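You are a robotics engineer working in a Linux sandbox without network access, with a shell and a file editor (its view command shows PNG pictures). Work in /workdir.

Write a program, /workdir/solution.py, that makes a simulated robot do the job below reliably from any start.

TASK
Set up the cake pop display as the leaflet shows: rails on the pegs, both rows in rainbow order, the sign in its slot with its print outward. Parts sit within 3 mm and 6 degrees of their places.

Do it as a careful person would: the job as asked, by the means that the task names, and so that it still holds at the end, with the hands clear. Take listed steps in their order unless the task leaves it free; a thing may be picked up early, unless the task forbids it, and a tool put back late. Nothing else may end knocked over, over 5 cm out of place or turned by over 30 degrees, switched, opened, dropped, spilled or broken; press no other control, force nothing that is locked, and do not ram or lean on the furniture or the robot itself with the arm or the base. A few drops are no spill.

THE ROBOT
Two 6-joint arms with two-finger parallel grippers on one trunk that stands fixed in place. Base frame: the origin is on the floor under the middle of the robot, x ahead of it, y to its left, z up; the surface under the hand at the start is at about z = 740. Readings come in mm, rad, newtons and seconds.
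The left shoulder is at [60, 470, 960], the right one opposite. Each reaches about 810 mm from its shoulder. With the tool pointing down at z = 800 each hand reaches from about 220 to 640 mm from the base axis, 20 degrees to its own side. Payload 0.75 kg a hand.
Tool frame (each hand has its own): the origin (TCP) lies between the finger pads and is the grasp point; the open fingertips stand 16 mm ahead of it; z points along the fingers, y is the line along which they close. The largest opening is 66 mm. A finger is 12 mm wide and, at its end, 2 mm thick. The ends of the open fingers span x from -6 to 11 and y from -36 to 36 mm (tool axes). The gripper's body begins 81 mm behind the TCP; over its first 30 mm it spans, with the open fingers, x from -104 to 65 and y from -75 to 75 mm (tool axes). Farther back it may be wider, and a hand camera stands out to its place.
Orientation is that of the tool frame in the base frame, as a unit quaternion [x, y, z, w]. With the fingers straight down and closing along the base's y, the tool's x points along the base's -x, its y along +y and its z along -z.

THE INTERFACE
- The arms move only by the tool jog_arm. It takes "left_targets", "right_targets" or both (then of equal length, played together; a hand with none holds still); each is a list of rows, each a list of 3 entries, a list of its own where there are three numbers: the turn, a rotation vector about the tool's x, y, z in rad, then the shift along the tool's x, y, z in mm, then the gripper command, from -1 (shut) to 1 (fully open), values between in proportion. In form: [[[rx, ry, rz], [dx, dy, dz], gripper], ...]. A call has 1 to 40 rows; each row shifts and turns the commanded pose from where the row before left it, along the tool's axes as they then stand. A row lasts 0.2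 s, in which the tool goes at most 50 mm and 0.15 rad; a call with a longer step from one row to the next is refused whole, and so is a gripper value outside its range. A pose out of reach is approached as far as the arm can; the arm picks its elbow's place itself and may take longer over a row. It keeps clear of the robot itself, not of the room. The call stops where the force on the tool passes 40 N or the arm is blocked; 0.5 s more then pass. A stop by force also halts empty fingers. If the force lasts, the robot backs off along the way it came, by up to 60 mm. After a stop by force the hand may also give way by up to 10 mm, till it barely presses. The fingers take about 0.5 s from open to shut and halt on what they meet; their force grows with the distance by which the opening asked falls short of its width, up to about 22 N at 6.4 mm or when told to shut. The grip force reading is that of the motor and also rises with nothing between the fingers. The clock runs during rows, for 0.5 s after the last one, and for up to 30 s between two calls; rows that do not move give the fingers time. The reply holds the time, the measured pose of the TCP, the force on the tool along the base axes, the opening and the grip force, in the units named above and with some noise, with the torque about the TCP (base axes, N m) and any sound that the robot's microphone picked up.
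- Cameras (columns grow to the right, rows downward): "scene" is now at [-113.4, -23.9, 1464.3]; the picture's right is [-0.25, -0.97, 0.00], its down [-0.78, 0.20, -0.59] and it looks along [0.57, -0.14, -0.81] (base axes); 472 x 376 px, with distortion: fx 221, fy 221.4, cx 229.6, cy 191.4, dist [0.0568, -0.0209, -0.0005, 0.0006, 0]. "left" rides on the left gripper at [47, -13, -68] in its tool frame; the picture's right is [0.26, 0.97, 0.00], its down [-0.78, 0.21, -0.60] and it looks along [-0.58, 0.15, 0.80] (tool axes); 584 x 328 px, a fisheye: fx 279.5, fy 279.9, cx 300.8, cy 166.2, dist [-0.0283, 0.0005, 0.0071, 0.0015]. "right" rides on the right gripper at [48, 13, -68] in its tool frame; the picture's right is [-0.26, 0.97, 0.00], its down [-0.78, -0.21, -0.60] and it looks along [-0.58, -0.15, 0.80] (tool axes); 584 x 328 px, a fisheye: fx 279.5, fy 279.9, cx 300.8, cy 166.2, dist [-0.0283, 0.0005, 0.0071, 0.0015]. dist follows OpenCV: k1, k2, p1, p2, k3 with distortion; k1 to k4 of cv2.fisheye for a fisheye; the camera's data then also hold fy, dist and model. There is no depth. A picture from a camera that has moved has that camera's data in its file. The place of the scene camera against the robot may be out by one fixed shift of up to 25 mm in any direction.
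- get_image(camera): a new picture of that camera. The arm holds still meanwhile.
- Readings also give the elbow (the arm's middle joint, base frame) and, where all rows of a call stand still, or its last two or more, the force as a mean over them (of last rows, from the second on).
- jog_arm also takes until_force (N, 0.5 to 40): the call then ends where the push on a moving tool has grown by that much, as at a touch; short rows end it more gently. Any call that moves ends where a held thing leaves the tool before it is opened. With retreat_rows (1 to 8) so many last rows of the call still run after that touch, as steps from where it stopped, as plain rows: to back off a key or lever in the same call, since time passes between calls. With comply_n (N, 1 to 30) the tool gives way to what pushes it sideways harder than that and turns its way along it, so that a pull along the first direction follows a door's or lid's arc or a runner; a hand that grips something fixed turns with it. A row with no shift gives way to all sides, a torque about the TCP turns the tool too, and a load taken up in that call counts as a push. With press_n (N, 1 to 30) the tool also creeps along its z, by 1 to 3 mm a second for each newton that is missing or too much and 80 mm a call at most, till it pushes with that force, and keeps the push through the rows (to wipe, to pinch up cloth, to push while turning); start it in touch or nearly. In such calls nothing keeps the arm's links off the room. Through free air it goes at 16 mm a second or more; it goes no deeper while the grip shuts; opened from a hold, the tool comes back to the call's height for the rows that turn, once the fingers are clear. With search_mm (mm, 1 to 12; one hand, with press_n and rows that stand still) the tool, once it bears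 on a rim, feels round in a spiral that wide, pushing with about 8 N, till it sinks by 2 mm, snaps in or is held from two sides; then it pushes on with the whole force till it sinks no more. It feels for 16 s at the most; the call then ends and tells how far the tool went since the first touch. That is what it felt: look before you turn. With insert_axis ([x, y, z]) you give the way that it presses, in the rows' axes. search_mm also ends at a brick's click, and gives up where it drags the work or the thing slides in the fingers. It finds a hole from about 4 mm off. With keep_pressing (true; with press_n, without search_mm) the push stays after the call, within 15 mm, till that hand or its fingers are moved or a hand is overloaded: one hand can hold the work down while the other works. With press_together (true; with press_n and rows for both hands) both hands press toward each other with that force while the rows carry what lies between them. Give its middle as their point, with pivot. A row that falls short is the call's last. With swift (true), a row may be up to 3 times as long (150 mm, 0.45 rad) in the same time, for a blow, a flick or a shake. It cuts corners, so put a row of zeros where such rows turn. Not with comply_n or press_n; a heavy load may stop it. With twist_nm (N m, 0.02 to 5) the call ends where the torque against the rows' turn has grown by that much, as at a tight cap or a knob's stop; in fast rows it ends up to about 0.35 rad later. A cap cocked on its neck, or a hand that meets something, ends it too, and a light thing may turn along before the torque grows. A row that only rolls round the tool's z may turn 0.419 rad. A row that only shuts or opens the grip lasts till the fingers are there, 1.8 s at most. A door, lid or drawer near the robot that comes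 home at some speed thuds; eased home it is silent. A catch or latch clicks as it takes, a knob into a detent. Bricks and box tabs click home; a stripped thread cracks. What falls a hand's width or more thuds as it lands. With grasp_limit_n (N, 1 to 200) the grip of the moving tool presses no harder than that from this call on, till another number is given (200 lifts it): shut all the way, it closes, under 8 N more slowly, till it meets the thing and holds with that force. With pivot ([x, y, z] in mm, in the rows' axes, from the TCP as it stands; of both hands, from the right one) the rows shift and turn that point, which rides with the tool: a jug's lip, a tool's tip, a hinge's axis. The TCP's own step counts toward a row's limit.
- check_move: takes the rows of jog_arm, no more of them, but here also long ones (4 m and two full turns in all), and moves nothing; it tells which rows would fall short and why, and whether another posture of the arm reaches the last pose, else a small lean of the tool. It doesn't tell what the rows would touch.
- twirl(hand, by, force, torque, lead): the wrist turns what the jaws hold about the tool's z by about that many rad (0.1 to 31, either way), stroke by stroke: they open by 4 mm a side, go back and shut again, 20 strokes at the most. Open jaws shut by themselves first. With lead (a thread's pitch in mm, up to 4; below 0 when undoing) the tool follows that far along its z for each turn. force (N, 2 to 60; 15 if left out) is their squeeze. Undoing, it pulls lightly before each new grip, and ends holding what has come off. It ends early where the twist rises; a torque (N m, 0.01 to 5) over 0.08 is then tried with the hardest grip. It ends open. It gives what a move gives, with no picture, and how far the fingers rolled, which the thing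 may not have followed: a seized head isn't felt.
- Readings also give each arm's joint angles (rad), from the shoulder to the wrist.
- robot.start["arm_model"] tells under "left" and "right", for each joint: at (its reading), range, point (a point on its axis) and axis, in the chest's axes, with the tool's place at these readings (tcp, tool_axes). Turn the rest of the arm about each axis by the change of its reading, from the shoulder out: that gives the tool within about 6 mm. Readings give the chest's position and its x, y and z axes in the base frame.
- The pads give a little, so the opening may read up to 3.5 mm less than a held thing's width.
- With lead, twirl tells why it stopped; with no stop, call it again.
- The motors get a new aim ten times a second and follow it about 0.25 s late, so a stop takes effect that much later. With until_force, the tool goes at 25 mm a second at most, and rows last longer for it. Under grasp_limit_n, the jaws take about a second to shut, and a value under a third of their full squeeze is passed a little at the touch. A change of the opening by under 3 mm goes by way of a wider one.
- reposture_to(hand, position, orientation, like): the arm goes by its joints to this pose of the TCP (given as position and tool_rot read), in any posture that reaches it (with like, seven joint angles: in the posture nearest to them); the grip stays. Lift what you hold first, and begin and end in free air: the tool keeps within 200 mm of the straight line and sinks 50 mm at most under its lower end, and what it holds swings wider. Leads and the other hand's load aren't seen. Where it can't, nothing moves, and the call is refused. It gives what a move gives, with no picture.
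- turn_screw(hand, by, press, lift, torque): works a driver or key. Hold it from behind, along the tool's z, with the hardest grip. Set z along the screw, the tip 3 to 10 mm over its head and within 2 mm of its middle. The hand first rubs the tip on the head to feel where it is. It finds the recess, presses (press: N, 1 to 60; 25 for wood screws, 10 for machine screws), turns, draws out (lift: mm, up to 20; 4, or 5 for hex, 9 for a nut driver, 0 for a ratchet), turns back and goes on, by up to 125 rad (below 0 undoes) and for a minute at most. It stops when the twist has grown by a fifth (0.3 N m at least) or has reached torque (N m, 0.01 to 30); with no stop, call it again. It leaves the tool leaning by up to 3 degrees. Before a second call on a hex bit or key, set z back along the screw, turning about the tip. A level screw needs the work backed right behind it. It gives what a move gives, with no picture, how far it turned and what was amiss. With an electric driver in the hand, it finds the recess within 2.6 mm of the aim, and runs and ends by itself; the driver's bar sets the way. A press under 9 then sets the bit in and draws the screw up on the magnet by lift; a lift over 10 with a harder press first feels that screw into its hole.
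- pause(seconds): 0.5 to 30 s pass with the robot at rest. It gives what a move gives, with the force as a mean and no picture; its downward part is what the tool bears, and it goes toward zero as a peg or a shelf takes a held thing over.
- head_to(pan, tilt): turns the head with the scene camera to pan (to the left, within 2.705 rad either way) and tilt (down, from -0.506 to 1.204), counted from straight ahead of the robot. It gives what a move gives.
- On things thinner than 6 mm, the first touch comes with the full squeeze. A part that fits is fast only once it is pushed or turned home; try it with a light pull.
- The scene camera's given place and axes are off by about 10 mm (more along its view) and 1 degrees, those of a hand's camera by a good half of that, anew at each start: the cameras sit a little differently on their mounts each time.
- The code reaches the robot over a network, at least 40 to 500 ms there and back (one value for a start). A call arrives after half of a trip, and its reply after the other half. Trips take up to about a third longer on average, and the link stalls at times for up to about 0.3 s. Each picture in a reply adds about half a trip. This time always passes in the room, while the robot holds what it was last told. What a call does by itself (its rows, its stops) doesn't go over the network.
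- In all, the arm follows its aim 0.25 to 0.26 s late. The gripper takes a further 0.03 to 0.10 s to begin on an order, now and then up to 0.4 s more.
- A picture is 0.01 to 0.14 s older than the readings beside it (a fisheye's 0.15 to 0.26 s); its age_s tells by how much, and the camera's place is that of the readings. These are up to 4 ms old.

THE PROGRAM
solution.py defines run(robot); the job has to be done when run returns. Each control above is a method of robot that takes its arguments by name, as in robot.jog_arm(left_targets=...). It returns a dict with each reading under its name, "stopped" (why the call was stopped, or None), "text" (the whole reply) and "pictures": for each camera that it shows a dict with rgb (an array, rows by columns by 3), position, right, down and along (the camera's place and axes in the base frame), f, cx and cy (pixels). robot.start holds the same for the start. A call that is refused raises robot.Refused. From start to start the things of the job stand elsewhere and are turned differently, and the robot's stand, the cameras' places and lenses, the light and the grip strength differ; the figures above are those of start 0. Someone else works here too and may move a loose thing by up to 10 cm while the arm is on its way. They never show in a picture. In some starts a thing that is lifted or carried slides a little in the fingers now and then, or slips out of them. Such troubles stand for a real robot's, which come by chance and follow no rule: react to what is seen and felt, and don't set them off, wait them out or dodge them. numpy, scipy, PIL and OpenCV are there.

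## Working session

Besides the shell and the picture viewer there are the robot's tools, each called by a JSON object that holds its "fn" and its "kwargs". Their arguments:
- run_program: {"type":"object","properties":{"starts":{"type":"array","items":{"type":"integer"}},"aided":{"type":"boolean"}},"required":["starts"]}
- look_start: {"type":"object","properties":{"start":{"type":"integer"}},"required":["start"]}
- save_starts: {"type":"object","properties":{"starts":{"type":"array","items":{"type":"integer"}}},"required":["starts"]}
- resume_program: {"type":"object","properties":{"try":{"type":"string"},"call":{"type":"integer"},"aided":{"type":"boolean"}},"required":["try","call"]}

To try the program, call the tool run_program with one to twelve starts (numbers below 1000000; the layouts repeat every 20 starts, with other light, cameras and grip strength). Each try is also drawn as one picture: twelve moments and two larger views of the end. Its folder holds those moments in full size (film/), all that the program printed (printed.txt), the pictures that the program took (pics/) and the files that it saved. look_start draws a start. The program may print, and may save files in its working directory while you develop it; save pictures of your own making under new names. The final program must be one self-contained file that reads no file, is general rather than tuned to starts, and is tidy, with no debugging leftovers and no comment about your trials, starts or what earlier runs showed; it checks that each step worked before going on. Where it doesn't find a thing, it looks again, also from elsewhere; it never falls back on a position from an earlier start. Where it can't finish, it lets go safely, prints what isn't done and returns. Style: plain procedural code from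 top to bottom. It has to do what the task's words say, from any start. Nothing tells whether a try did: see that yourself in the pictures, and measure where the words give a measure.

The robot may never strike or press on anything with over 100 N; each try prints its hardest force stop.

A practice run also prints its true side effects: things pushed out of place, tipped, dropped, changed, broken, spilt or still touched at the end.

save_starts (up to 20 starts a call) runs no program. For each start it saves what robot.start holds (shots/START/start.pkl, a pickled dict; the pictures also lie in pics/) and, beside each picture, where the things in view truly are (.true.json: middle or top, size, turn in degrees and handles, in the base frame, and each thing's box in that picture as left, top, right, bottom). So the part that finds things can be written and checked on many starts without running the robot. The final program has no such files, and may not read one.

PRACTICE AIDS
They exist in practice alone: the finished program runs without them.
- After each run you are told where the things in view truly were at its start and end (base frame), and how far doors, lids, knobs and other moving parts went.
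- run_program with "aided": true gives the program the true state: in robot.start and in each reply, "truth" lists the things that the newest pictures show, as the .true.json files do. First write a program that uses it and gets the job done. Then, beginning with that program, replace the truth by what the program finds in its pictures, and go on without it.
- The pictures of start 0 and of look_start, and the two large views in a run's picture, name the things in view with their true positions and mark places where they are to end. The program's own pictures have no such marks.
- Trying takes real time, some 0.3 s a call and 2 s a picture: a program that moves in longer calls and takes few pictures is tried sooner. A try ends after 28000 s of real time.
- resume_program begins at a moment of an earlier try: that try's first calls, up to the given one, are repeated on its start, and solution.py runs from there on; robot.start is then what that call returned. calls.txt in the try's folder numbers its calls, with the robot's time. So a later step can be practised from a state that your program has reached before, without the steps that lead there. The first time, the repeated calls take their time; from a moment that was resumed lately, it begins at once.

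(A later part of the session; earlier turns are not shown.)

```bash
cd /workdir/src; cat d_see.py
```

```text
# ---------------------------------------------------------------- seeing

TONES = np.array([[0.22, 0.22, 0.22], [1, -1, 0], [0.5, 0.5, -1]], np.float32)
UNTRACKED = 999


def picture(robot, camera):
    pic = robot.get_image(camera=camera)["pictures"][camera]
    if camera == "scene":
        FRAMES["scene"]["local"] = camera_pose(pic)
    return prepared(pic, camera)


def prepared(pic, camera):
    """A picture with a copy that is rid of thin bright lines, such as the icing, and a map of its dark parts."""
    soft = cv2.GaussianBlur(pic["rgb"].astype(np.float32), (0, 0), 0.7)
    disc = cv2.getStructuringElement(cv2.MORPH_ELLIPSE, (7, 7))
    plain = soft if camera == "scene" else cv2.morphologyEx(soft, cv2.MORPH_OPEN, disc)
    dark = cv2.erode(soft.max(2), disc) < 0.45 * np.percentile(soft.max(2), 95)
    return dict(pic, camera=camera, soft=soft, plain=plain, dark=dark, tones=np.dstack([soft @ TONES.T, plain @ TONES.T]))


def lens_of(pic):
    return where(pic["camera"] + " lens")


def solids(names, view):
    """The boxes, rods and holes of the named things, in the camera's frame. Sticks only hide things."""
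    boxes, rods, spots = [], [], []
    for owner, name in enumerate(names):
        T = inv(view) @ where(name)
        shape = FRAMES[name]["shape"]
        boxes += [(carry(T, corners), colours, owner) for corners, colours in shape.get("boxes", ())]
        rods += [(carry(T, a), carry(T, b), r, colour, owner if r > STICK_RADIUS else UNTRACKED)
                 for a, b, r, colour in shape.get("rods", ())]
        spots += [(carry(T, centre), T[:3, :3], r, owner) for centre, r in shape.get("spots", ())]
    return boxes, rods, spots


def cast(scene, rays):
    """Depth, colour and owner of what each ray from the camera meets first."""
    boxes, rods, spots = scene
    depth = np.full(len(rays), 5000.0)
    colour = np.tile(np.array(TABLE, float), (len(rays), 1))
    who = np.full(len(rays), -1)
    for corners, (top, side), owner in boxes:
        quads = corners[FACES]
        normals = np.cross(quads[:, 3] - quads[:, 0], quads[:, 2] - quads[:, 1])
        normals *= np.sign(((quads.mean(1) - corners.mean(0)) * normals).sum(1))[:, None]
        slope = normals @ rays.T + 1e-9
        reach = (normals * quads.mean(1)).sum(1)[:, None] / slope
        enter = np.where(slope < 0, reach, 0).max(0)
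        hit = (enter < np.where(slope > 0, reach, 1e9).min(0)) & (enter < depth) & (enter > 0)
        depth[hit], who[hit] = enter[hit], owner
        colour[hit] = np.where((reach[5, hit] == enter[hit])[:, None], top, side)
    for centre, axes, r, owner in spots:
        reach = (centre @ axes[:, 2]) / (rays @ axes[:, 2] + 1e-9)
        inside = reach * (reach - 2 * (rays @ centre)) + centre @ centre < r * r
        colour[inside & (who == owner)] = DARK
    for a, b, r, tint, owner in rods:
        axis = b - a
        ra, rb = rays @ a, rays @ axis
        s = np.clip((ra * rb - a @ axis) / (axis @ axis - rb * rb + 1e-9), 0, 1)
        along = ra + s * rb
        inside = r * r - (a @ a + s * (2 * a @ axis + s * (axis @ axis)) - along * along)
        reach = along - np.sqrt(np.maximum(inside, 0))
        hit = (inside > 0) & (reach < depth) & (reach > 0)
        depth[hit], colour[hit], who[hit] = reach[hit], tint, owner
    return depth, colour, who


def contours(scene):
    """Points on all edges and outlines, each with the step to its neighbour and its owner."""
    boxes, rods, spots = scene
    lines = [(c[i], c[j], owner) for c, _, owner in boxes for i, j in EDGES]
    rings = [(centre, axes[:, 0] * r, axes[:, 1] * r, owner) for centre, axes, r, owner in spots
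             if np.linalg.norm(centre) < 200 * r and unit(centre) @ axes[:, 2] < -0.38]
    for a, b, r, _, owner in rods:
        if owner == UNTRACKED or np.linalg.norm(a) > 150 * r:
            continue
        is_ball = np.array_equal(a, b)
        side = unit(np.cross(a, (0, 1, 0) if is_ball else b - a)) * r
        if not is_ball:
            lines += [(a + side, b + side, owner), (a - side, b - side, owner)]
        for centre in (a,) if is_ball else (a, b):
            shrink = max(1 - r * r / (centre @ centre), 0.01)
            across = side * shrink ** 0.5
            rings.append((centre * shrink, across, np.cross(unit(centre), across), owner))
    points, steps, owners = [np.zeros((0, 3))], [np.zeros((0, 3))], []
    for a, b, owner in lines:
        n = int(np.linalg.norm(b - a) * 0.4973) + 1
        points.append(a + np.outer((np.arange(n) + 0.5) / n, b - a))
        steps.append(np.tile((b - a) / n, (n, 1)))
        owners += [owner] * n
    for centre, u, v, owner in rings:
        n = 12 if u @ u < 40 else 40
        angle = np.arange(n) * 2 * np.pi / n
        points.append(centre + np.outer(np.cos(angle), u) + np.outer(np.sin(angle), v))
        steps.append(5 * unit(np.outer(-np.sin(angle), u) + np.outer(np.cos(angle), v)))
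        owners += [owner] * n
    return np.vstack(points), np.vstack(steps), np.array(owners, int)


def in_picture(pic, uv, margin):
    rows, cols = pic["rgb"].shape[:2]
    inside = np.all((uv > margin) & (uv < np.array([cols, rows]) - 1 - margin), -1)
    if pic["model"] == "fisheye":
        inside &= np.hypot(uv[..., 0] - pic["cx"], uv[..., 1] - pic["cy"]) < 1.04 * pic["f"] - margin
    return inside


def pixels_of(pic, P):
    """The rows and the columns nearest to points given in the camera's frame."""
    uv = np.clip(project(pic, P), 0, np.array(pic["dark"].shape[::-1]) - 1).round().astype(int)
    return uv[..., 1], uv[..., 0]


def behind_robot(pic, P):
    """Which points an arm hides: its outline is drawn generously, so the picture has to be dark there too."""
    robot = solids([*HANDS] + [hand + " arm" for hand in HANDS if hand != pic["camera"]], lens_of(pic))
    return (cast(robot, unit(P))[0] < np.linalg.norm(P, axis=1)) & pic["dark"][pixels_of(pic, P)]


def expected_edges(pic, names, screens):
    """The visible edge points of the named things, and the change of colour across each."""
    view = lens_of(pic)
    P, steps, owner = contours(solids(names, view))
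    uv = project(pic, P)
    tangent = (project(pic, P + 0.1 * steps) - uv) * 10
    spacing = 6 if pic["model"] == "fisheye" else 2.5
    keep = in_picture(pic, uv, 3) & (P[:, 2] > 10)
    keep &= np.arange(len(P)) * 0.618034 % 1 < np.linalg.norm(tangent, axis=1) / spacing
    P, uv, owner, tangent = P[keep], uv[keep], owner[keep], unit(tangent[keep])
    normal = tangent[:, ::-1] * (1, -1)
    flow = np.stack([project(pic, P + 0.1 * e) - uv for e in np.eye(3)], -1) * 10
    aside = np.einsum("nij,nj->ni", np.linalg.pinv(flow), normal)
    rays = unit(np.vstack([P, P + aside, P - aside]))
    depth, colour, who = (np.split(v, 3) for v in cast(solids(names + screens, view), rays))
    step = (colour[1] - colour[2]) @ TONES.T
    keep = (depth[0] > np.linalg.norm(P, axis=1) - 3) & (np.linalg.norm(step, axis=1) > 15)
    iced = np.array([kind_of(name) == "pop" for name in names])[owner, None]
    step = np.hstack([step * ~iced, step * iced])
    keep &= ~behind_robot(pic, rays * np.hstack(depth)[:, None]).reshape(3, -1).any(0)
    keep &= ((who[1] == owner) | (who[2] == owner)) & (np.maximum(who[1], who[2]) < len(names))
    edges = {"P": P, "uv": uv, "owner": owner, "normal": normal, "flow": flow,
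             "step": step / (np.square(step).sum(1, keepdims=True) + 1e-9)}
    return {key: value[keep] for key, value in edges.items()}


def pixel_jacobian(edges, camera, names):
    """How each edge point moves in the picture with each error term."""
    J = np.zeros((len(edges["P"]), 2, len(STATE["cov"])))
    to_camera = inv(where(camera))
    chains = [set(lineage(name)) for name in names]
    mount = set(lineage(camera))
    for link in mount.union(*chains):
        sign = np.array([(link in chain) - (link in mount) for chain in chains])[edges["owner"]]
        rows = np.nonzero(sign)[0]
        T = to_camera @ where(link)
        flow = edges["flow"][rows] * sign[rows, None, None]
        lever = (edges["P"][rows] - T[:3, 3])[:, None]
        part = np.concatenate([np.cross(lever, flow) @ T[:3, :3], flow @ T[:3, :3]], -1)
        if link in ARMS:
            J[rows, :, ARMS[link]["terms"]] = part @ error_jacobian(link)
        else:
            J[rows, :, FRAMES[link]["terms"]] = part
    return J


def sample(image, uv):
    uv = uv.astype(np.float32)
    return cv2.remap(image, uv[..., 0], uv[..., 1], cv2.INTER_LINEAR, borderMode=cv2.BORDER_REPLICATE)


def search(tones, edges, J):
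    """Coarse alignment: tries many likely errors and narrows down on those that fit best."""
    some = slice(None, None, len(J) // 350 + 1)
    uv, normal, step = (edges[key][some] for key in ("uv", "normal", "step"))
    values, vectors = np.linalg.eigh(STATE["cov"])
    root = vectors * np.sqrt(np.maximum(values, 0))
    moves = J[some].reshape(-1, len(root)) @ root
    modes = np.linalg.eigh(moves.T @ moves)[1][:, -9:]
    moves = (moves @ modes).T
    rng = np.random.default_rng(0)
    best, spread = np.zeros((1, 9)), np.ones(9)
    size = np.sqrt(np.square(moves).sum(1) / len(uv)) + 1e-6
    for blur in (12, 8, 8, 5, 5, 3, 3, 2):
        if blur > max(0.8 * np.linalg.norm(size), 3):
            continue
        tries = np.vstack([best, best[rng.integers(len(best), size=500)] + rng.normal(size=(500, 9)) * spread])
        at = uv + (tries @ moves).reshape(len(tries), -1, 2)
        soft = cv2.GaussianBlur(tones, (0, 0), 0.55 * blur)
        match = np.einsum("tnc,nc->tn", sample(soft, at + blur * normal) - sample(soft, at - blur * normal), step)
        score = np.clip(match, -0.3, 0.8).mean(1) - 0.002 * np.square(tries).sum(1)
        best = tries[np.argsort(-score)[:25]]
        spread = np.minimum(0.4 * blur / size, 0.5)
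    return root @ modes @ best[:3].mean(0)


def refine(tones, edges, J, moved, widths):
    """Fine alignment on the nearest edges of the right colours. Gives change, covariance and hits."""
    offsets = np.arange(-12, 12.1, 0.5)
    normal = edges["normal"][:, None]
    at = edges["uv"][:, None] + offsets[:, None] * normal
    strip = sum(sample(tones, at + k * normal[..., ::-1] * (1, -1)) for k in (-1, 0, 1)) / 3
    level = np.einsum("noc,nc->no", strip, edges["step"])
    slope = level[:, 4:] - level[:, :-4]
    before, mid, after = slope[:, :-2], slope[:, 1:-1], slope[:, 2:]
    strength = np.where((mid > before) & (mid >= after) & (mid > 0.12), np.minimum(mid, 0.6), 0)
    place = offsets[3:-3] + 0.25 * np.clip((after - before) / (abs(2 * mid - before - after) + 1e-9), -1, 1)
    H = np.einsum("ni,nik->nk", edges["normal"], J)
    used = H.any(0)
    H, spread, rows = H[:, used], STATE["cov"][:, used], np.arange(len(H))
    change = np.zeros_like(moved)
    for width in widths:
        guess = H @ change[used]
        pick = (strength / (1 + np.square((place - guess[:, None]) / (1.5 * width)))).argmax(1)
        found = place[rows, pick]
        weighted = H.T * (strength[rows, pick] / (1 + np.square((found - guess) / width)) ** 2)
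        information = weighted @ H
        system = np.eye(len(information)) + information @ spread[used]
        change = spread @ np.linalg.solve(system, weighted @ (found + H @ moved[used])) - moved
    cov = STATE["cov"] - spread @ np.linalg.solve(system, information) @ spread.T
    near = 1.1 + 0.35 * np.linalg.norm(edges["flow"][:, 0], axis=1)
    return change, (cov + cov.T) / 2, (strength[rows, pick] > 0) & (abs(found - H @ change[used]) < near)


def agreement(edges, hits, view, names):
    """For each thing with all that it bears, the share of the edges that were found, along its worse axis."""
    across = np.einsum("ni,nij->nj", edges["normal"], edges["flow"]) @ view[:3, :3].T
    shares = {}
    for name in names:
        own = np.array([name in lineage(other) for other in names])[edges["owner"]]
        weights = np.square(unit(across[own] @ where(name)[:3, :2]))
        shares[name] = ((hits[own] @ weights + 1.5) / (weights.sum(0) + 3)).min()
    return shares


def align(pic, names, screens=()):
    """Corrects the model with a picture. Gives the agreement of each named thing with it."""
    camera = pic["camera"] + " lens"
    tones = pic["tones"]
    moved = np.zeros(len(STATE["cov"]))
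    searched = False
    for turn in range(4):
        edges = expected_edges(pic, names, list(screens))
        if len(edges["P"]) < 12:
            return dict.fromkeys(names, 0.5)
        J = pixel_jacobian(edges, camera, names)
        flat = J.reshape(-1, len(moved))
        doubt = np.sqrt(((flat @ STATE["cov"]) * flat).reshape(len(J), -1).sum(1))
        if turn == 0 and np.percentile(doubt, 70) > 3:
            change, searched = search(tones, edges, J), True
        else:
            widths = (5, 3.5, 2.5, 1.7, 1.2) if turn == searched else (2, 1.3, 1, 1)
            change, cov, hits = refine(tones, edges, J, moved, widths)
        correct(change)
        moved += change
        if turn > searched and abs(J @ change).max() < 2:
            break
    STATE["cov"] = cov
    STATE["shown"] = (edges["uv"] + J @ change, hits, edges, J, change, moved)  #DEV
    return agreement(edges, hits, where(camera), names)


def find_ball(pic, name):
    """Shifts a held pop to where its ball shows: first by its hue, then by its outline, without the icing."""
    rgb = pic["plain"] + 8
    to_camera = inv(lens_of(pic)) @ where(name)
    best = carry(to_camera, (0, 0, BALL_HEIGHT))
    hue = unit(np.median(sample(rgb, project(pic, best + grid(6, 6, 1))[None])[0], axis=0))
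    unlike = np.minimum(np.linalg.norm(unit(rgb) - hue, axis=2) / np.linalg.norm(hue - 3 ** -0.5), 1)
    angles = np.linspace(0, 2 * np.pi, 48, endpoint=False)[:, None, None]
    cube = np.mgrid[-7:8, -7:8, -7:8].reshape(3, -1).T
    for step, image in ((1.0, unlike[..., None]), (0.14, rgb)):
        centres = best + step * (cube * (1, 1, 0) + 3 * cube[:, 2:] * unit(best))
        side = unit(np.cross(centres, (0, 1, 0)))
        rim = np.cos(angles) * side + np.sin(angles) * np.cross(unit(centres), side)
        rim /= np.sqrt(1 - BALL_RADIUS ** 2 / np.square(centres).sum(1, keepdims=True))
        inner, outer = (sample(image, project(pic, centres + rim * (BALL_RADIUS + way * (0.3 + 0.5 * step))))
                        for way in (-1, 1))
        contrast = np.sqrt(np.linalg.norm(outer - inner, axis=2)) if image is rgb else outer - inner
        best = centres[contrast.mean(0).argmax()]
    STATE["rim"] = project(pic, best + rim[:, contrast.mean(0).argmax()] * BALL_RADIUS)  #DEV
    FRAMES[name]["local"] = FRAMES[name]["local"] @ pose(carry(inv(to_camera), best) - (0, 0, BALL_HEIGHT))


def find_tip(pic, name, level, reach):
    """Turns a held pop about its ball to where its pale stick ends over the wood. Gives whether that is plain."""
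    ball = where(name) @ pose((0, 0, BALL_HEIGHT))
    length = np.clip(ball[2, 3] - level, 60, BALL_HEIGHT) - STICK_RADIUS
    ball = inv(lens_of(pic)) @ ball
    rgb = pic["soft"] + 1
    around = sample(rgb, project(pic, carry(ball, grid(14, 14, 1) - (0, 0, length)))[None])[0]
    pale = (rgb[..., 2] - np.percentile(around[:, 2] / around[:, 0], 30) * rgb[..., 0]) / np.median(around[:, 0])
    angles = np.linspace(-1, 1, 5)[:, None, None]
    others = solids([other for other in THINGS if kind_of(other) == "pop" and other != name], lens_of(pic))
    best = np.array([0, 0, -length])
    for half, step, cap in ((reach, 0.75, 0.12), (1.2, 0.15, 1)):
        ends = best + grid(half, half, step)
        axis = unit(ends) @ ball[:3, :3].T
        line = ball[:3, 3] + axis * (length - np.arange(0, 33, 4))[:, None, None]
        side = unit(np.cross(line[0], axis))
        rim = np.cos(angles) * np.cross(side, unit(line[0])) + np.sin(angles) * side
        inside, left, right, within, beyond = (sample(pale, project(pic, points)) for points in (
            line, line + 3.2 * side, line - 3.2 * side, line[0] + 1.1 * rim, line[0] + 3 * rim))
        shaft = np.clip(inside - np.maximum(left, right), 0, cap)[:5].mean(0)
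        tip = np.clip(within - beyond, -cap, cap)
        shows = in_picture(pic, project(pic, line[0]), 3) & (cast(others, unit(line[0]))[2] < 0)
        score = shows + shaft + tip.mean(0) + tip.min(0) + np.minimum(inside, 0.1).mean(0)
        k = (score - 0.002 * np.linalg.norm(ends[:, :2], axis=1)).argmax()
        best = ends[k]
    STATE["tip"] = (shaft[k], 0, inside[2:, k].min(), tip[:, k].min(), best, project(pic, line[0, k] + 2.07 * rim[:, k]))  #DEV
    if not shows[k] or shaft[k] < 0.04 or tip[:, k].min() < 0.035 or inside[2:, k].min() < 0.03:
        return False
    turn = pose((0, 0, BALL_HEIGHT), np.cross((0, 0, -1), unit(best))) @ pose((0, 0, -BALL_HEIGHT))
    FRAMES[name]["local"] = FRAMES[name]["local"] @ turn
    return True
```

```bash
cd /workdir/src; cat e_find.py f_plan.py
```

```text
# ---------------------------------------------------------------- finding things

LOOSE = ("stand", "rail 1", "rail 2", "block 1", "block 2", "rest")
FOUND = (0.001, 0.001, 0.025, 4, 4, 0.3)
IN_HOLE = (0.03, 0.03, 0, 0, 0, 0.7)
IN_SLOT = (0.005, 0.04, 0.01, 0.7, 1, 0.7)
FALLEN = (0.03, 0.1, 0.03, 3, 3, 3)


def grid(half_x, half_y, step):
    x, y = np.mgrid[-half_x:half_x + 0.1:step, -half_y:half_y + 0.1:step]
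    return np.stack([x, y, 0 * x], -1).reshape(-1, 3)


def sweep(pic, name, shifts, turns, blur_mm):
    """Tries a thing at many shifts and turns in its plane, and leaves it at the best."""
    frame = FRAMES[name]
    around, to_camera = frame["local"], inv(lens_of(pic)) @ where(name)
    blur = max(blur_mm * pic["f"] / np.linalg.norm(to_camera[:3, 3]), 1.0)
    tones = cv2.GaussianBlur(pic["tones"], (0, 0), 0.5 * blur)
    family = [other for other in THINGS if name in lineage(other) and (name != "board" or other == name)]
    moves = (shifts @ to_camera[:3, :3].T).astype(np.float32)[:, None]
    best = (-1.0, around)
    for turn in turns:
        frame["local"] = around @ spin(2, turn)
        edges = expected_edges(pic, family + ["board"] * (name != "board"), [])
        own = np.nonzero(edges["owner"] < len(family))[0]
        own = own[::len(own) // 110 + 1]
        if len(own) < 8:
            continue
        at = project(pic, edges["P"][own].astype(np.float32) + moves)
        aside = blur * edges["normal"][own]
        match = np.einsum("tnc,nc->tn", sample(tones, at + aside) - sample(tones, at - aside), edges["step"][own])
        balance = np.square(edges["normal"][own])
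        score = np.clip(match, -0.3, 0.6) @ (balance / (balance.sum(0) + 2)).mean(1)
        if score.max() > best[0]:
            best = (score.max(), around @ pose(shifts[score.argmax()]) @ spin(2, turn))
    frame["local"] = best[1]


def half_size(name):
    return FRAMES[name]["shape"]["boxes"][0][0].max(0)[:2]


def free_shifts(name, shifts, others):
    """Those shifts of a thing that don't put it on one of the others."""
    for other in others:
        apart = abs(carry(inv(where(other)) @ where(name), shifts)[:, :2])
        shifts = shifts[(apart > half_size(other) + half_size(name) - 12).any(1)]
    return shifts


def find(pic, name, half_x, half_y, half_turn, others):
    """Searches a picture for a thing, round the place that it has in the model."""
    shifts = free_shifts(name, grid(half_x, half_y, 8), others)
    sweep(pic, name, shifts, np.arange(-half_turn, half_turn + 0.01, 0.06), 8)
    sweep(pic, name, grid(9, 9, 1.5), np.arange(-0.04, 0.05, 0.02), 5)
    loosen(name, FOUND)


def ball_colour(pic, centre):
    """The most vivid colour round a point of the room, as a unit vector; zero where it can't be seen."""
    P = carry(inv(lens_of(pic)), centre)
    if behind_robot(pic, P[None])[0] or not in_picture(pic, project(pic, P), 4):
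        return np.zeros(3)
    soft = cv2.GaussianBlur(pic["rgb"], (0, 0), 3 * pic["f"] / np.linalg.norm(P))
    colours = unit(sample(soft, project(pic, P + grid(6, 6, 2))[None])[0])
    return unit(np.median(colours[np.argsort(colours.sum(1))[:30]], axis=0))


def sort_pops(pics):
    """Tells the twelve pops in the blocks apart by colour. Gives whether all were plain to see."""
    holes = [(block, seat) for block in ("block 1", "block 2") for seat in hole_seats(block)]
    seen = unit([sum(ball_colour(pic, carry(where(block) @ seat, (0, 0, BALL_HEIGHT))) for pic in pics)
                 for block, seat in holes])
    pops = [(colour, number) for colour in RAINBOW for number in (1, 2)]
    misfit = np.array([np.linalg.norm(seen - unit(RAINBOW[colour]), axis=1) for colour, _ in pops])
    rows, chosen = linear_sum_assignment(misfit ** 2)
    STATE["likeness"] = (misfit[rows, chosen].max(), misfit, chosen, seen[chosen])  #DEV
    if misfit[rows, chosen].max() > 0.3:
        return False
    for (colour, number), hole in zip(pops, chosen):
        THINGS.append(f"pop {colour} {number}")
        set_frame(THINGS[-1], *holes[hole], IN_HOLE, pop_shape(colour))
    return True


def find_everything(pic):
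    """Builds the model of the table from one picture. Gives whether all parts were found."""
    THINGS[:] = ["board"]
    set_frame("board", None, pose((420, 0, BOARD_HEIGHT)), (0.002, 0.002, 0.02, 25, 25, 1.5))
    find(pic, "board", 128, 168, 0.24, [])
    doubt = STATE["cov"]
    for _ in range(2):
        align(pic, THINGS)
        STATE["cov"] = doubt
    for name in LOOSE:
        others = THINGS[1:]
        THINGS.append(name)
        set_frame(name, "board", np.eye(4))
        if name == "rest":
            THINGS.append("sign")
            set_frame("sign", "rest", pose((0, 0, HOLE_FLOOR)), IN_SLOT)
        find(pic, name, 168, 352, 0.12, others)
    shares = align(pic, THINGS)
    STATE["shares"] = shares  #DEV
    return min(shares[name] for name in LOOSE) > 0.35


def traces(pic, colour):
    """A map of where a picture looks more like a colour than the model explains, and the model's depth."""
    pixels = np.stack(np.indices(pic["dark"].shape)[::-1], -1).reshape(-1, 2)
    rays = np.tile([0.0, 0.0, 1.0], (len(pixels), 1))
    for _ in range(20):
        rays[:, :2] += (pixels - project(pic, rays)) / pic["f"]
    depth, drawn, who = cast(solids(THINGS, lens_of(pic)), unit(rays))
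    hues = unit(pic["soft"] + 1).reshape(-1, 3)
    shown = in_picture(pic, pixels, 1) & ~behind_robot(pic, unit(rays) * depth[:, None])
    usual, unexplained = {colour: unit(colour)}, np.zeros(len(hues))
    for tint in map(tuple, np.unique(drawn[shown][::23], axis=0)):
        own = (drawn == tint).all(1) & shown
        usual[tint] = np.median(hues[own], axis=0)
        unexplained[own] = np.linalg.norm(hues[own] - usual[tint], axis=1)
    most = np.where((who < 0) & (colour in WOOD), 0, 1)  # the table is of wood too
    trace = shown * np.clip((unexplained - np.linalg.norm(hues - usual[colour], axis=1)) / 0.08, -1, most)
    return trace.reshape(pic["dark"].shape), depth.reshape(pic["dark"].shape)


def best_fit(pics, colour, half_length, half_width, start, spans):
    """The pose, within some turns and shifts of the first, at which a bar along y covers most traces of its colour."""
    maps = [traces(pic, colour) for pic in pics]
    along, across, _ = grid(half_length - 3, half_width - 3, 6)[::1 + 4 * (half_length > half_width)].T[..., None]
    rng = np.random.default_rng(0)
    tries = rng.uniform(-1, 1, (20000, 6))
    for spread in (0.3, 0.25, 0.2, 0.15, 0.12, 0.09, 0.07, 0.05, 0.03, 0.02, 0.01):
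        turns, shifts = np.hsplit(np.clip(tries, -1, 1) * spans, 2)
        axes = Rotation.from_rotvec(turns).apply((0, 1, 0))
        lowest = carry(inv(where("board")) @ start, shifts)[:, 2] - half_length * abs(axes[:, 2])
        score = 0.1 * np.minimum(lowest - 4, 0)
        for pic, (trace, depth) in zip(pics, maps):
            T = inv(lens_of(pic)) @ start
            middle, axis = carry(T, shifts)[:, None], (axes @ T[:3, :3].T)[:, None]
            side = np.cross(middle, axis)
            P = middle + along * axis + across * unit(side)
            at, distance = pixels_of(pic, P), np.linalg.norm(P, axis=2)
            area = np.linalg.norm(side, axis=2) * (T[:3, 3] @ T[:3, 3]) / distance ** 3
            score += (trace[at] * area * (distance < depth[at] + 10)).mean(1)
        best = np.argsort(-score)[:60]
        noise = rng.normal(size=(3000, 6)) * rng.uniform(0, 1, (3000, 6)) ** 2 * spread * (2, 2, 2, 1, 1, 1)
        tries = np.vstack([tries[best], tries[rng.choice(best, 3000)] + noise])
    return start @ pose(shifts[best[0]], turns[best[0]]), score.max()


def empty_holes(holders):
    taken = [where(name)[:3, 3] for name in THINGS if FRAMES[name]["parent"] in holders]
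    return [(holder, seat) for holder in holders for seat in hole_seats(holder)
            if all(np.linalg.norm(foot - (where(holder) @ seat)[:3, 3]) > 15 for foot in taken)]


def find_lost_pop(pics, name):
    """Searches round a pop's last place for its ball. Gives whether it was found."""
    start = pose((*where(name)[:2, 3], BOARD_HEIGHT + 90))
    ball, score = best_fit(pics, RAINBOW[name.split()[1]], 12, 12, start, (0, 0, 0, 260, 260, 90))
    note("ball", name, ball[:3, 3].round(), round(score, 2))  #DEV
    for holder, seat in empty_holes([other for other in THINGS if kind_of(other) in ("rail", "block")]):
        if score > 1 and np.linalg.norm(carry(where(holder) @ seat, (0, 0, BALL_HEIGHT)) - ball[:3, 3]) < 16:
            set_frame(name, holder, seat, IN_HOLE)
            return True
    return False


def find_lost_bar(pics, name):
    """Tries a rail or the sign in its seats, and a rail also where loose wood shows. Gives whether it was found."""
    if name == "sign":
        tries = [("stand", pose(SIGN_SEAT)), ("rest", pose((0, 0, HOLE_FLOOR)))]
    else:
        last = where(name)
        start = pose((*last[:2, 3], BOARD_HEIGHT + 65)) @ spin(2, np.arctan2(last[1, 0], last[0, 0]))
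        middle, _ = best_fit(pics, WOOD[0], 156, 18, start, (0.25, 0, 0.35, 110, 70, 60))
        sight = unit((middle - lens_of(pics[0]))[:3, 3] * (1, 0, 1))
        holder = "stand" if middle[2, 3] > BOARD_HEIGHT + WOOD_TOP else "board"
        tries = [("stand", pose(seat)) for seat in RAIL_SEATS.values()]
        tries += [(holder, inv(where(holder)) @ shifted(middle, step * sight - (0, 0, WOOD_TOP / 2)))
                  for step in range(-18, 19, 6)]
    memory, best = remember(), (0.55, None)
    for holder, local in tries:
        set_frame(name, holder, local, FALLEN)
        share = np.mean([align(pic, THINGS + [name])[name] for pic in pics])
        apart = all(np.linalg.norm((where(other) - where(name))[:3, 3]) > 20
                    for other in THINGS if kind_of(other) == kind_of(name))
        note("try", name, holder, FRAMES[name]["local"][:3, 3].round(), round(share, 2), apart)  #DEV
        if apart and share > best[0] + 0.03:
            best = (share, (holder, FRAMES[name]["local"]))
        restore(memory)
    if best[1]:
        set_frame(name, *best[1], FALLEN)
    return bool(best[1])


def add_cameras(start):
    """Sets up the cameras' mounts; those of the hands are measured against the fingers."""
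    set_frame("scene", None, camera_pose(start["pictures"]["scene"]))
    set_frame("scene lens", "scene", np.eye(4), (0.02, 0.02, 0.02, 16, 16, 28))
    for hand in HANDS:
        pic = prepared(start["pictures"][hand], hand)
        pic["dark"][:] = False
        set_frame(hand + " lens", hand, inv(where(hand)) @ camera_pose(pic), (0.012, 0.012, 0.012, 4, 4, 9))
        set_frame("tips", hand, np.eye(4), shape=fingers(ARMS[hand]["gap"], FINGER_END))
        set_frame("roots", hand, np.eye(4), shape=fingers(ARMS[hand]["gap"], FINGER_ROOT))
        align(pic, ["tips"], ["roots"])


def new_model(start):
    for store in (FRAMES, THINGS, LOST, ARMS, STATE):
        store.clear()
    STATE["cov"] = np.zeros((0, 0))
    for hand in HANDS:
        add_arm(hand, start)
    take_readings(start)
    add_cameras(start)


# ---------------------------------------------------------------- planning

LOWEST = np.array([-2.5, -1.0, 0.3, -2.3, 0.2, -2.8])
HIGHEST = np.array([2.5, 1.39, 2.6, 2.3, 2.15, 2.8])
DOWN = spin(1, np.pi)
STAND_OFF = 42
PAD = (3, 0, 10)

# For each kind of part: the openings to take it and to let it go, the least gap round the hand, its width,
# the squeeze, the height from which its place is checked, how deep it sits, how far it goes in at first,
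# its pose in its seat when it is let go, the points that must fit and its equivalent turns.
# The sign is let go early and leaning back, which keeps the gripper's body off the front row.
HANDLING = {
    "rail": {"take": (54, 44, 37, 32), "leave": 42, "gap": -5, "width": 28, "force": 200,
             "over": 55, "depth": 16, "bite": 7.5, "release": pose((0, 0, 1)),
             "keys": [(0, PEG_Y, 0), (0, -PEG_Y, 0)], "turns": np.radians([0, 180])},
    "pop": {"take": (52, 42), "leave": 40, "gap": 0.5, "width": 28, "force": 8,
            "over": 80, "depth": 19.5, "bite": 7.5, "release": pose((0, 0, 1.5)),
            "keys": [(0, 0, 0)], "turns": np.radians(np.arange(0, 360, 10))},
    "sign": {"take": (34, 18), "leave": 12, "gap": -12, "width": 6, "force": 200,
             "over": 35, "depth": 12.5, "bite": 4, "release": pose((0, 0, 8.5), (0, -0.11, 0)),
             "keys": [(0, 55, 0), (0, -55, 0)], "turns": np.zeros(1)},
}


def other_hand(hand):
    return HANDS[hand == HANDS[0]]


def held_by(hand):
    return [name for name in THINGS if FRAMES[name]["parent"] == hand]


def grips_for(name):
    """Poses of the tool in a part's frame from which it can hold the part and see it."""
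    if kind_of(name) == "pop":
        return np.array([pose((0, 0, BALL_HEIGHT)) @ DOWN @ spin(0, side) @ spin(1, -0.14) @ pose((-3, 0, -8.5))
                         for side in np.radians([12, -12, 22, -22, 31, -31, 39, -39, 46, -46])])
    if kind_of(name) == "rail":
        return np.array([pose((0, 0, z)) @ spin(2, np.pi / 2) @ DOWN @ spin(1, -lean) @ pose((-3, 0, -12))
                         for z in (11, 19) for lean in np.radians(np.arange(5, 61, 5))])
    return np.array([pose((0, y, 37.5)) @ spin(2, turn) @ DOWN @ spin(1, -lean) @ pose((-3, 0, -12))
                     for y in (0, 42, -42) for turn in (np.pi / 2, -np.pi / 2) for lean in np.radians([0, 4, 8, 13, 18])])


def hand_spheres(hand, opening):
    """Spheres (x, y, z, radius) in the tool's frame that stand for the gripper."""
    slices = [(14, 1, 2.5, (0, 6)), (6, 3, 3.5, (-2, 3, 7)), (-3, 5.5, 4.5, (-4, 2, 8)), (-13, 8, 6, (-6, 1, 8)),
              (-25, 11, 8, (-9, 0, 9)), (-40, 15, 11, (-14, 2, 17)), (-60, 16, 13, (-16, 2, 20))]
    spheres = [(x, side * (opening / 2 + y), z, r) for z, y, r, xs in slices for x in xs for side in (1, -1)]
    spheres += [(x, y, -89, 16) for x in (-14, 14) for y in range(-63, 64, 18)]
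    spheres += [(x, y, -103, 24) for x in (-50, -82) for y in (-13, 13)]
    spheres += [(55, -13 if hand == "left" else 13, -79, 14), (40, 0, -108, 20), (0, 0, -145, 45), (0, 0, -200, 50)]
    return np.array(spheres, float)


def load_spheres(name):
    """The same for a part in the hand."""
    if kind_of(name) == "pop":
        spheres = [(0, 0, z, 4) for z in range(2, 75, 9)] + [(0, 0, BALL_HEIGHT, BALL_RADIUS)]
    elif kind_of(name) == "rail":
        spheres = [(0, y, 12.5, 16) for y in range(-144, 145, 16)]
    else:
        spheres = [(0, y, z, 7) for y in range(-50, 51, 10) for z in (5, 37)]
    spheres = np.array(spheres, float)
    return np.c_[carry(FRAMES[name]["local"], spheres[:, :3]), spheres[:, 3]]


def clearances(hand, tools, spheres, ignored):
    """For each tool pose, the gap between the spheres and each solid of the room."""
    points = np.einsum("nij,mj->nmi", tools[:, :3, :3], spheres[:, :3]) + tools[:, None, :3, 3]
    over_board = carry(inv(where("board")), points)
    gaps = [215 + 0.27 * over_board[..., 2] - over_board[..., 0], over_board[..., 2]]  # the leaflet, the table
    for name in THINGS[1:] + [other_hand(hand), other_hand(hand) + " arm"]:
        if name in ignored:
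            continue
        P, shape = carry(inv(where(name)), points), FRAMES[name]["shape"]
        for corners, _ in shape.get("boxes", ()):
            gaps.append(np.linalg.norm(P - np.clip(P, corners.min(0), corners.max(0)), axis=2))
        for a, b, r, _ in shape.get("rods", ()):
            axis = np.subtract(b, a)
            along = np.clip((P - a) @ axis / (axis @ axis + 1e-9), 0, 1)
            gaps.append(np.linalg.norm(P - a - along[..., None] * axis, axis=2) - r)
    return (np.array(gaps) - spheres[:, 3]).min(2).T


def strain(hand, q):
    """A cost for nearing the joints' limits; infinite beyond them."""
    q = q - ARMS[hand]["errors"][0]
    margin = np.minimum(q - LOWEST, HIGHEST - q) / (0.3, 0.15, 0.45, 0.5, 0.25, 0.5)
    cost = 3 * np.square(np.maximum(1 - margin, 0)).sum(-1) + 0.03 * np.square(q[..., 5])
    return np.where(margin.min(-1) < 0, np.inf, cost)


def crowding(gap):
    return 3 * np.square(np.maximum(1 - gap / 14, 0))


def blocked_view(hand, name, tools, point):
    """For each tool pose, a cost for other pops standing between the hand's camera and a point."""
    eyes = (tools @ FRAMES[hand + " lens"]["local"])[:, None, :3, 3]
    balls = [carry(where(other), (0, 0, BALL_HEIGHT)) for other in THINGS if kind_of(other) == "pop" and other != name]
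    return crowding(np.linalg.norm(np.cross(balls - point, unit(eyes - point)), axis=2).min(1) - BALL_RADIUS) / 2


def grip_costs(hand, name, at, grips, opening):
    """The cost of holding a part at a pose, by grip and by equivalent turn."""
    handling = HANDLING[kind_of(name)]
    tools = at @ spin(2, handling["turns"]) @ grips[:, None]
    ways = np.array([tools, tools @ pose((0, 0, -STAND_OFF)), shifted(tools, (0, 0, handling["depth"] + 15))])
    costs = strain(hand, joints_for(hand, ways)).max(0)
    able = np.isfinite(costs)
    if able.any():
        near = np.vstack([tools[able], tools[able] @ pose((0, 0, -18))])
        gaps = clearances(hand, near, hand_spheres(hand, opening), [name, other_hand(hand), other_hand(hand) + " arm"])
        gaps = np.minimum(*np.split(gaps, 2))
        costs[able] += np.where(gaps.min(1) < handling["gap"], np.inf, crowding(gaps).sum(1))
        if kind_of(name) == "pop":
            costs[able] += blocked_view(hand, name, shifted(tools[able], (0, 0, 14)), carry(at, (0, 0, 18)))
    return costs


def plan_grip(name, goal):
    """The hand, its pose on the part and its opening that suit both the part's place and its goal, or None."""
    handling, grips = HANDLING[kind_of(name)], grips_for(name)
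    awkward = 2 * grips[:, 2, 2] + abs(grips @ np.r_[PAD, 1]) @ (0, 0.04, 0.2, 0)
    awkward += 12 * abs(grips[:, 1, 2]) * (name == "sign")
    best = (np.inf, None)
    for hand in HANDS:
        leaving = grip_costs(hand, name, goal @ handling["release"], grips, handling["leave"]).min(1) + awkward
        for opening in handling["take"]:
            costs = grip_costs(hand, name, where(name), grips, opening) + leaving[:, None]
            costs += crowding((opening - handling["width"]) / 2)
            grip, turn = np.unravel_index(costs.argmin(), costs.shape)
            if costs.min() < best[0]:
                best = (costs.min(), (hand, spin(2, handling["turns"][turn]) @ grips[grip], opening))
                STATE["plan"] = (hand, grip, turn, opening, round(costs.min() - awkward.min(), 1))  #DEV
    return best[1]


def shift_joints(hand, q, point, shift):
    """Joint angles that shift a point of the tool (in its frame) while the wrist stays as it is."""
    q, goal = q.copy(), carry(links(hand, q)[5], point) + shift
    for _ in range(4):
        at = carry(links(hand, q)[5], point)
        q[:3] += np.linalg.solve(joint_effects(hand, q, at)[1][:3].T, goal - at)
        q[2] = max(q[2], LOWEST[2] - 0.1)
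    return q


def let_down(hand, q, point, height):
    """Joint angles that take a point of the tool to a height by the shoulder alone."""
    q = q.copy()
    for _ in range(2):
        at = carry(links(hand, q)[5], point)
        q[1] += (height - at[2]) / joint_effects(hand, q, at)[1][1, 2]
    return q


def plan_travel(hand, goal):
    """A clear way to some joint angles: up, across and down, no higher than it has to be."""
    start, held = true_joints(hand), held_by(hand)
    spheres = np.vstack([hand_spheres(hand, max(ARMS[hand]["opening"], ARMS[hand]["gap"]))]
                        + [load_spheres(name) for name in held])
    point = FRAMES[held[0]]["local"][:3, 3] if held else np.zeros(3)
    rises = (0, 35, 70, 110, 150, 200, 260)
    ups, downs = ([shift_joints(hand, q, point, (0, 0, rise)) for rise in rises] for q in (start, goal))
    best = (-np.inf, None)
    for i, j in sorted(itertools.product(range(len(rises)), repeat=2), key=lambda ij: sum(ij) + 0.1 * max(ij)):
        path = np.array(ups[:i + 1] + downs[j::-1])
        fine = np.vstack([np.linspace(a, b, int(abs(b - a).max() / 0.06) + 3) for a, b in zip(path, path[1:])])
        tools = links(hand, fine)[5]
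        gaps = clearances(hand, tools, spheres, held)
        needed = [gaps[end] - 3 + 0.15 * np.linalg.norm(tools[:, :3, 3] - tools[end, :3, 3], axis=1, keepdims=True)
                  for end in (0, -1)]
        spare = (gaps - np.minimum(np.minimum(*needed), 20)).min()
        if spare > best[0] + 1 or spare >= 0:
            best = (spare, path[1:])
            STATE["travel"] = (rises[i], rises[j], round(spare))  #DEV
        if spare >= 0:
            break
    if best[0] < -14:
        raise RuntimeError(f"no clear way for the {hand} hand")
    return best[1]


def plan_set_down(name):
    """The tool's pose that lays a held part on a clear spot of the board."""
    hand, turns = FRAMES[name]["parent"], HANDLING[kind_of(name)]["turns"]
    spots = np.array([pose(spot + (0, 0, 1), (0, 0, turn)) for spot in grid(120, 160, 20) for turn in turns])
    tools = where("board") @ spots @ inv(FRAMES[name]["local"])
    costs = strain(hand, joints_for(hand, tools))
    tools, costs = tools[np.argsort(costs)[:400]], np.sort(costs)[:400]
    gaps = clearances(hand, tools, np.vstack([hand_spheres(hand, 54), load_spheres(name)]), [name])
    return tools[(costs + crowding(gaps[:, 2:] / 3).sum(1)).argmin()]


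def plan_lookout(hand, goal):
    """Joint angles from which a free hand's camera watches the other hand set a part down."""
    side = 1 if hand == "left" else -1
    target = carry(goal, (0, 0, 10))
    tools = []
    for distance, bearing, slope in itertools.product((230, 260, 300, 350), (0.2, 0.4, 0.6), (0.75, 0.62)):
        facing = pose(target) @ spin(2, -side * bearing) @ spin(1, slope)
        tools.append(facing @ pose((-distance, 0, 0)) @ spin(1, np.pi / 2 + 0.3) @ pose((-47, 0, 68)))
    tools = np.array(tools)
    q = joints_for(hand, tools)
    able = np.isfinite(strain(hand, q)) & (clearances(hand, tools, hand_spheres(hand, 66), []).min(1) > 30)
    return q[able.argmax()] if able.any() else None
```

```bash
cd /workdir/dev; cat lg.py build.py devlog.py drop.py r4.py ed.py; ls
```

```text
exec(open('/workdir/dev/v.py').read())
def note(*a): pass
def snapshot(*a): pass
def rd(run,s): return glob.glob(f'/workdir/runs/{run:03d}_*start{s}')[0]
_cache={}
def log(run,s):
    if (run,s) not in _cache:
        _cache.clear(); _cache[run,s]=pickle.load(open(rd(run,s)+'/log.pkl','rb'))
    return _cache[run,s]
def getpic(run,s,n):
    e=[e for e in log(run,s) if e[0]==n and e[2]=='call'][0]
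    c,p=list(e[5]['pictures'].items())[0]
    k=len([x for x in log(run,s) if x[0]<=n and x[2]=='call' and c in x[5]['pictures']])
    f=sorted(glob.glob(f'{rd(run,s)}/pics/*_{c}.png'),key=lambda f:int(os.path.basename(f).split('_')[0]))[k]
    return dict(p,camera=c,rgb=np.ascontiguousarray(cv2.imread(f)[...,::-1]))
def setstate(e):
    for store in (FRAMES, THINGS, ARMS, STATE): store.clear()
    e=copy.deepcopy(e)
    FRAMES.update(e[5]);THINGS.extend(e[6]);ARMS.update(e[7]);STATE.update(e[8]);STATE['cov']=STATE['cov'].astype(float)
    for n in THINGS: FRAMES[n]['shape']=pop_shape(n.split()[1]) if kind_of(n)=='pop' else SHAPES[kind_of(n)]
    return e[3],e[4]
def state(run,s,n): return setstate([e for e in log(run,s) if e[0]==n and e[2]=='state'][0])
def looks(run,s): return [e[0] for e in log(run,s) if e[2]=='state' and e[3]]
def show(run,s,kinds=None,lo=0,hi=9999,skip=('state','call','start','drive')):
    for e in log(run,s):
        if lo<=e[0]<=hi and (e[2] in kinds if kinds else e[2] not in skip):
            print(e[0],e[1],*[str(x).replace('np.float64','').replace('np.int64','').replace('\n','') for x in (e[2:5] if e[2]=='look' else e[2:])])
class Still:
    def __init__(s,p): s.p=p
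    def get_image(s,camera): return {'pictures':{camera:s.p}}
def relook(run,s,n,sc=1.2):
    c,w=state(run,s,n);p=getpic(run,s,n)
    try: sh=look(Still(p),c,*w)
    except RuntimeError as e: print(n,e)
    return overlay(p,sc)
def view(items,cols=2,sc=1.2):
    mont([relook(*i,sc) for i in items],cols,'/workdir/tmp/m.png',1,[str(i) for i in items])
def brief(run,s,lo=0,hi=9999):
    out=''
    f=lambda a:','.join('%.1f'%x for x in np.ravel(a))
    for e in log(run,s):
        if not lo<=e[0]<=hi: continue
        k=e[2]
        if k=='bring': out+=f'\n#{e[0]} t{e[1]:.0f} {e[3]}->{e[4]} {e[5][1]:.0f} {e[6][0]} g{e[6][1]}/{e[6][3]}:'
        elif k=='look' and e[4]: out+=' '+'/'.join('%d'%(100*v) for v in e[4].values())
        elif k=='grip miss': out+=f' G({f(e[3])})'
        elif k=='gap': out+=f' gap{e[3]}'
        elif k=='line': out+=f' L({f(e[4])}'+(f'|{f(e[5])}' if abs(e[5]).max() else '')+f'|{e[6]*1000:.0f})'
        elif k in('bite','down','seated','lean','free'): out+=f' #{e[0]}{k}({f(e[3])})'
        elif k not in ('state','call','start','drive','look'): out+=f' [#{e[0]} {k} '+' '.join(str(x).replace('np.float64','') for x in e[3:])+']'
    print(s,out)
def short(run,s,lo=0,hi=9999):
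    out='';n={'G':0,'L':0}
    f=lambda a:','.join('%.1f'%x for x in np.ravel(a))
    for e in log(run,s):
        if not lo<=e[0]<=hi: continue
        k=e[2]
        if k=='bring': out+=f'\n#{e[0]} t{e[1]:.0f} {e[3]} {e[6][0][0]}{e[6][1]}:'
        elif k=='look' and e[4]: out+=' %d'%(100*min(e[4].values()))
        elif k=='drive': out+='.'
        elif k=='gap': out+=f' gap{e[3]}'
        elif k in('bite','seated','slid','seek','free'): out+=f' #{e[0]}{k[:3]}({f(e[3])})'
        elif k=='missing': out+=f' M#{e[0]}'
        elif k=='trouble': out+=f' [#{e[0]} {e[3]}]'
        elif k=='lost': out+=f' lost{e[3]}'
        elif k=='survey': out+=f' S{e[3]}'
    print(s,out)
def truths(run,s):
    for e in log(run,s):
        if e[2]=='call' and e[3]=='get_image' or e[2]=='call' and 'truth' in e[5]:
            t=e[5].get('truth') or []
            yield e[0],(t['things'] if isinstance(t,dict) else t)
def crop(run,s,n,name=None,sc=2.4,half=(80,70),z=40,both=False):
    c,w=state(run,s,n);name=name or (w[0] if w else held_by(c)[0]);p=getpic(run,s,n)
    try: sh=look(Still(p),c,*w)
    except RuntimeError as e: print(n,e)
    uv=project(p,carry(inv(where(c+' lens'))@where(name),(0,0,z)))
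    f=lambda im:np.ascontiguousarray(cv2.getRectSubPix(im,(int(2*half[0]*sc),int(2*half[1]*sc)),tuple(map(float,uv*sc)))[::-1,::-1])
    a=f(overlay(p,sc,flip=False))
    return np.hstack([a,f(cv2.resize(p['rgb'],None,fx=sc,fy=sc,interpolation=cv2.INTER_CUBIC))]) if both else a
def crops(items,cols=4,**k):
    mont([crop(*i,**k) for i in items],cols,'/workdir/tmp/m.png',1,[str(i) for i in items])
def calls(run,s,lo,hi):
    for e in log(run,s):
        if e[2]=='call' and e[3]=='jog_arm' and lo<=e[0]<=hi:
            h='left' if 'left_targets' in e[4] else 'right'
            print(e[0],e[1],h,e[4][h+'_targets'],*[e[5][h+k] for k in ('_position','_finger_gap','_force')],np.array(e[5][h+'_joint angles'])[JOINTS])
def surveys(run,s): return [e[0] for e in log(run,s) if e[2]=='survey']
def survey_pics(run,s,n):
    state(run,s,n)
    pics=[prepared(getpic(run,s,n+k),c) for k,c in enumerate(CAMERAS)]
    align_all(pics)
    for name in FRAMES:
        if kind_of(name) in HANDLING and name not in THINGS: FRAMES[name]['shape']=pop_shape(name.split()[1]) if kind_of(name)=='pop' else SHAPES[kind_of(name)]
    return pics
import sys,glob
src=''.join(open(f).read() for f in sorted(glob.glob('/workdir/src/*.py')))
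if sys.argv[1:]==['final']:
    src=''.join(l for l in src.splitlines(True) if not l.rstrip().endswith('#DEV'))
else:
    src+=open('/workdir/dev/devlog.py').read()
    for f in sys.argv[1:]: src+='\n'+open(f).read()
open('/workdir/solution.py','w').write(src)
compile(src,'solution.py','exec');print(len(src.splitlines()),'lines')


# ---- development wrapper
import pickle as _pickle, copy as _copy, time as _time, traceback as _tb
_LOG = []
_C = {"n": 0, "t": 0.0}
def note(*a):
    _LOG.append((_C["n"], _C["t"]) + _copy.deepcopy(a))
def snapshot(camera, wanted):
    note("state", camera, wanted, {k: dict(v) for k, v in FRAMES.items()}, list(THINGS), {k: dict(v) for k, v in ARMS.items()},
         {k: (v.astype(np.float32) if k == "cov" else v) for k, v in STATE.items() if k not in ("shown",)})
class _Robot:
    def __init__(self, robot):
        self._r = robot; self.start = robot.start; self.Refused = robot.Refused
    def __getattr__(self, name):
        def call(**kw):
            if _C["t"] > _C.get("limit", 1000): raise KeyboardInterrupt("time limit")
            r = getattr(self._r, name)(**kw)
            _C["n"] += 1; _C["t"] = r.get("t", _C["t"])
            slim = {k: v for k, v in r.items() if k not in ("pictures", "text")}
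            if r.get("stopped"): slim["text"] = r["text"]
            slim["pictures"] = {c: {k: v for k, v in p.items() if k != "rgb"} for c, p in r.get("pictures", {}).items()}
            note("call", name, {k: (len(v) if k.endswith("targets") else v) for k, v in kw.items()}, slim, _time.process_time(), _time.time())
            return r
        return call
_run = run
def run(robot):
    note("start", {k: v for k, v in robot.start.items()})
    try:
        (globals().get("dev_run") or _run)(_Robot(robot))
    except BaseException:
        print(_tb.format_exc()[-700:])
    finally:
        snapshot(None, ())
        _pickle.dump(_LOG, open("log.pkl", "wb"))
        print("t", _C["t"], "calls", _C["n"], "cpu", round(_time.process_time()))
# practice only: opens the fingers for a moment in a chosen call of a carry
class _Dropper:
    def __init__(s, robot, choose):
        s._r = robot; s.start = robot.start; s.Refused = robot.Refused; s.choose = choose; s.cur = None; s.n = 0
        s.rng = np.random.default_rng(int(abs(sum(robot.start["left_position"])) * 10 + robot.start["pictures"]["scene"]["rgb"].sum()))
    def __getattr__(s, k): return getattr(s._r, k)
    def jog_arm(s, **kw):
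        hand = "left" if "left_targets" in kw else "right"; key = hand + "_targets"; rows = kw[key]
        if not (held_by("left") + held_by("right")): s.cur = None
        if held_by(hand):
            name = held_by(hand)[0]
            if s.cur is None: s.n += 1; s.cur = [0, s.choose(s.n, name, s.rng)]
            before, s.cur[0] = s.cur[0], s.cur[0] + len(rows)
            if s.cur[1] is not None and before <= s.cur[1] < s.cur[0]:
                rows = rows[:min(s.cur[1] - before + 1, 36)]
                T = links(hand, ARMS[hand]["aim"])[5]
                for r, d, g in rows: T = T @ pose(d, r)
                w = (HANDLING[kind_of(name)]["width"] + 6) / 33 - 1
                rep = s._r.jog_arm(**{key: rows + [[[0, 0, 0], [0, 0, 0], w]] * 2})
                take_readings(rep); print("drop", name, "row", s.cur[1], where(name)[:3, 3].round()); note("drop", name, where(name))
                q = ARMS[hand]["q"]; st = inv(T) @ links(hand, q + lead_for(hand, q, np.zeros(6)))[5]
                rep = s._r.jog_arm(**{key: [[turn_of(st).tolist(), st[:3, 3].tolist(), -1]] + [[[0, 0, 0], [0, 0, 0], -1]] * 4})
                return dict(rep, stopped="practice drop")
        return s._r.jog_arm(**kw)
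def dev_run(robot):
    mode = {}
    def choose(n, name, rng):
        if not mode: mode["m"] = rng.integers(4)
        if kind_of(name) == "rail": return int(rng.integers(5, 20)) if n == mode["m"] + 1 else None
        return int(rng.integers(12, 38))
    robot = _Dropper(robot, choose)
    new_model(robot.start); first_survey(robot)
    for k in range(6):
        try:
            while True:
                next_move(robot)
        except RuntimeError as e:
            try: back_off(robot)
            except RuntimeError: pass
            survey(robot)
            if any("rail" in n for n in LOST) or len(LOST) >= 4: return
_om = open_moves
def open_moves():
    if not LOST: return _om()
    rail = rail_of(("back", "front")[len(LOST) % 2]); gone = [n.split()[1] for n in LOST]
    return [(n, rail, s) for c, s in zip(RAINBOW, hole_seats(rail)) for n in THINGS if c in n and c not in gone][::(-1) ** len(LOST)]
_C["limit"] = 170
def sub(f,a,b):
    f='/workdir/'+f; s=open(f).read(); assert s.count(a)==1,(s.count(a),a); open(f,'w').write(s.replace(a,b))
def func(f,name,new):
    f='/workdir/'+f; s=open(f).read(); a=s.index('def '+name+'('); b=s.find('\n\n\n',a)
    open(f,'w').write(s[:a]+new.strip('\n')+(s[b:] if b>0 else '\n'))
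a.py
all.py
build.py
devlog.py
drop.py
e.py
ed.py
fake.py
geo.py
kin.py
lg.py
mont.py
r1.py
r2.py
r3.py
r4.py
t_b2.py
t_ball.py
t_dims.py
t_drv.py
t_err.py
t_fall.py
t_fall2.py
t_find.py
t_fing.py
t_fit.py
t_fit2.py
t_fit3.py
t_fr.py
t_lean.py
t_q.py
t_reg.py
t_sg.py
t_sort.py
t_survey.py
t_tip.py
t_tips.py
v.py
x1.py
x2.py
x3.py
xlib.py
```

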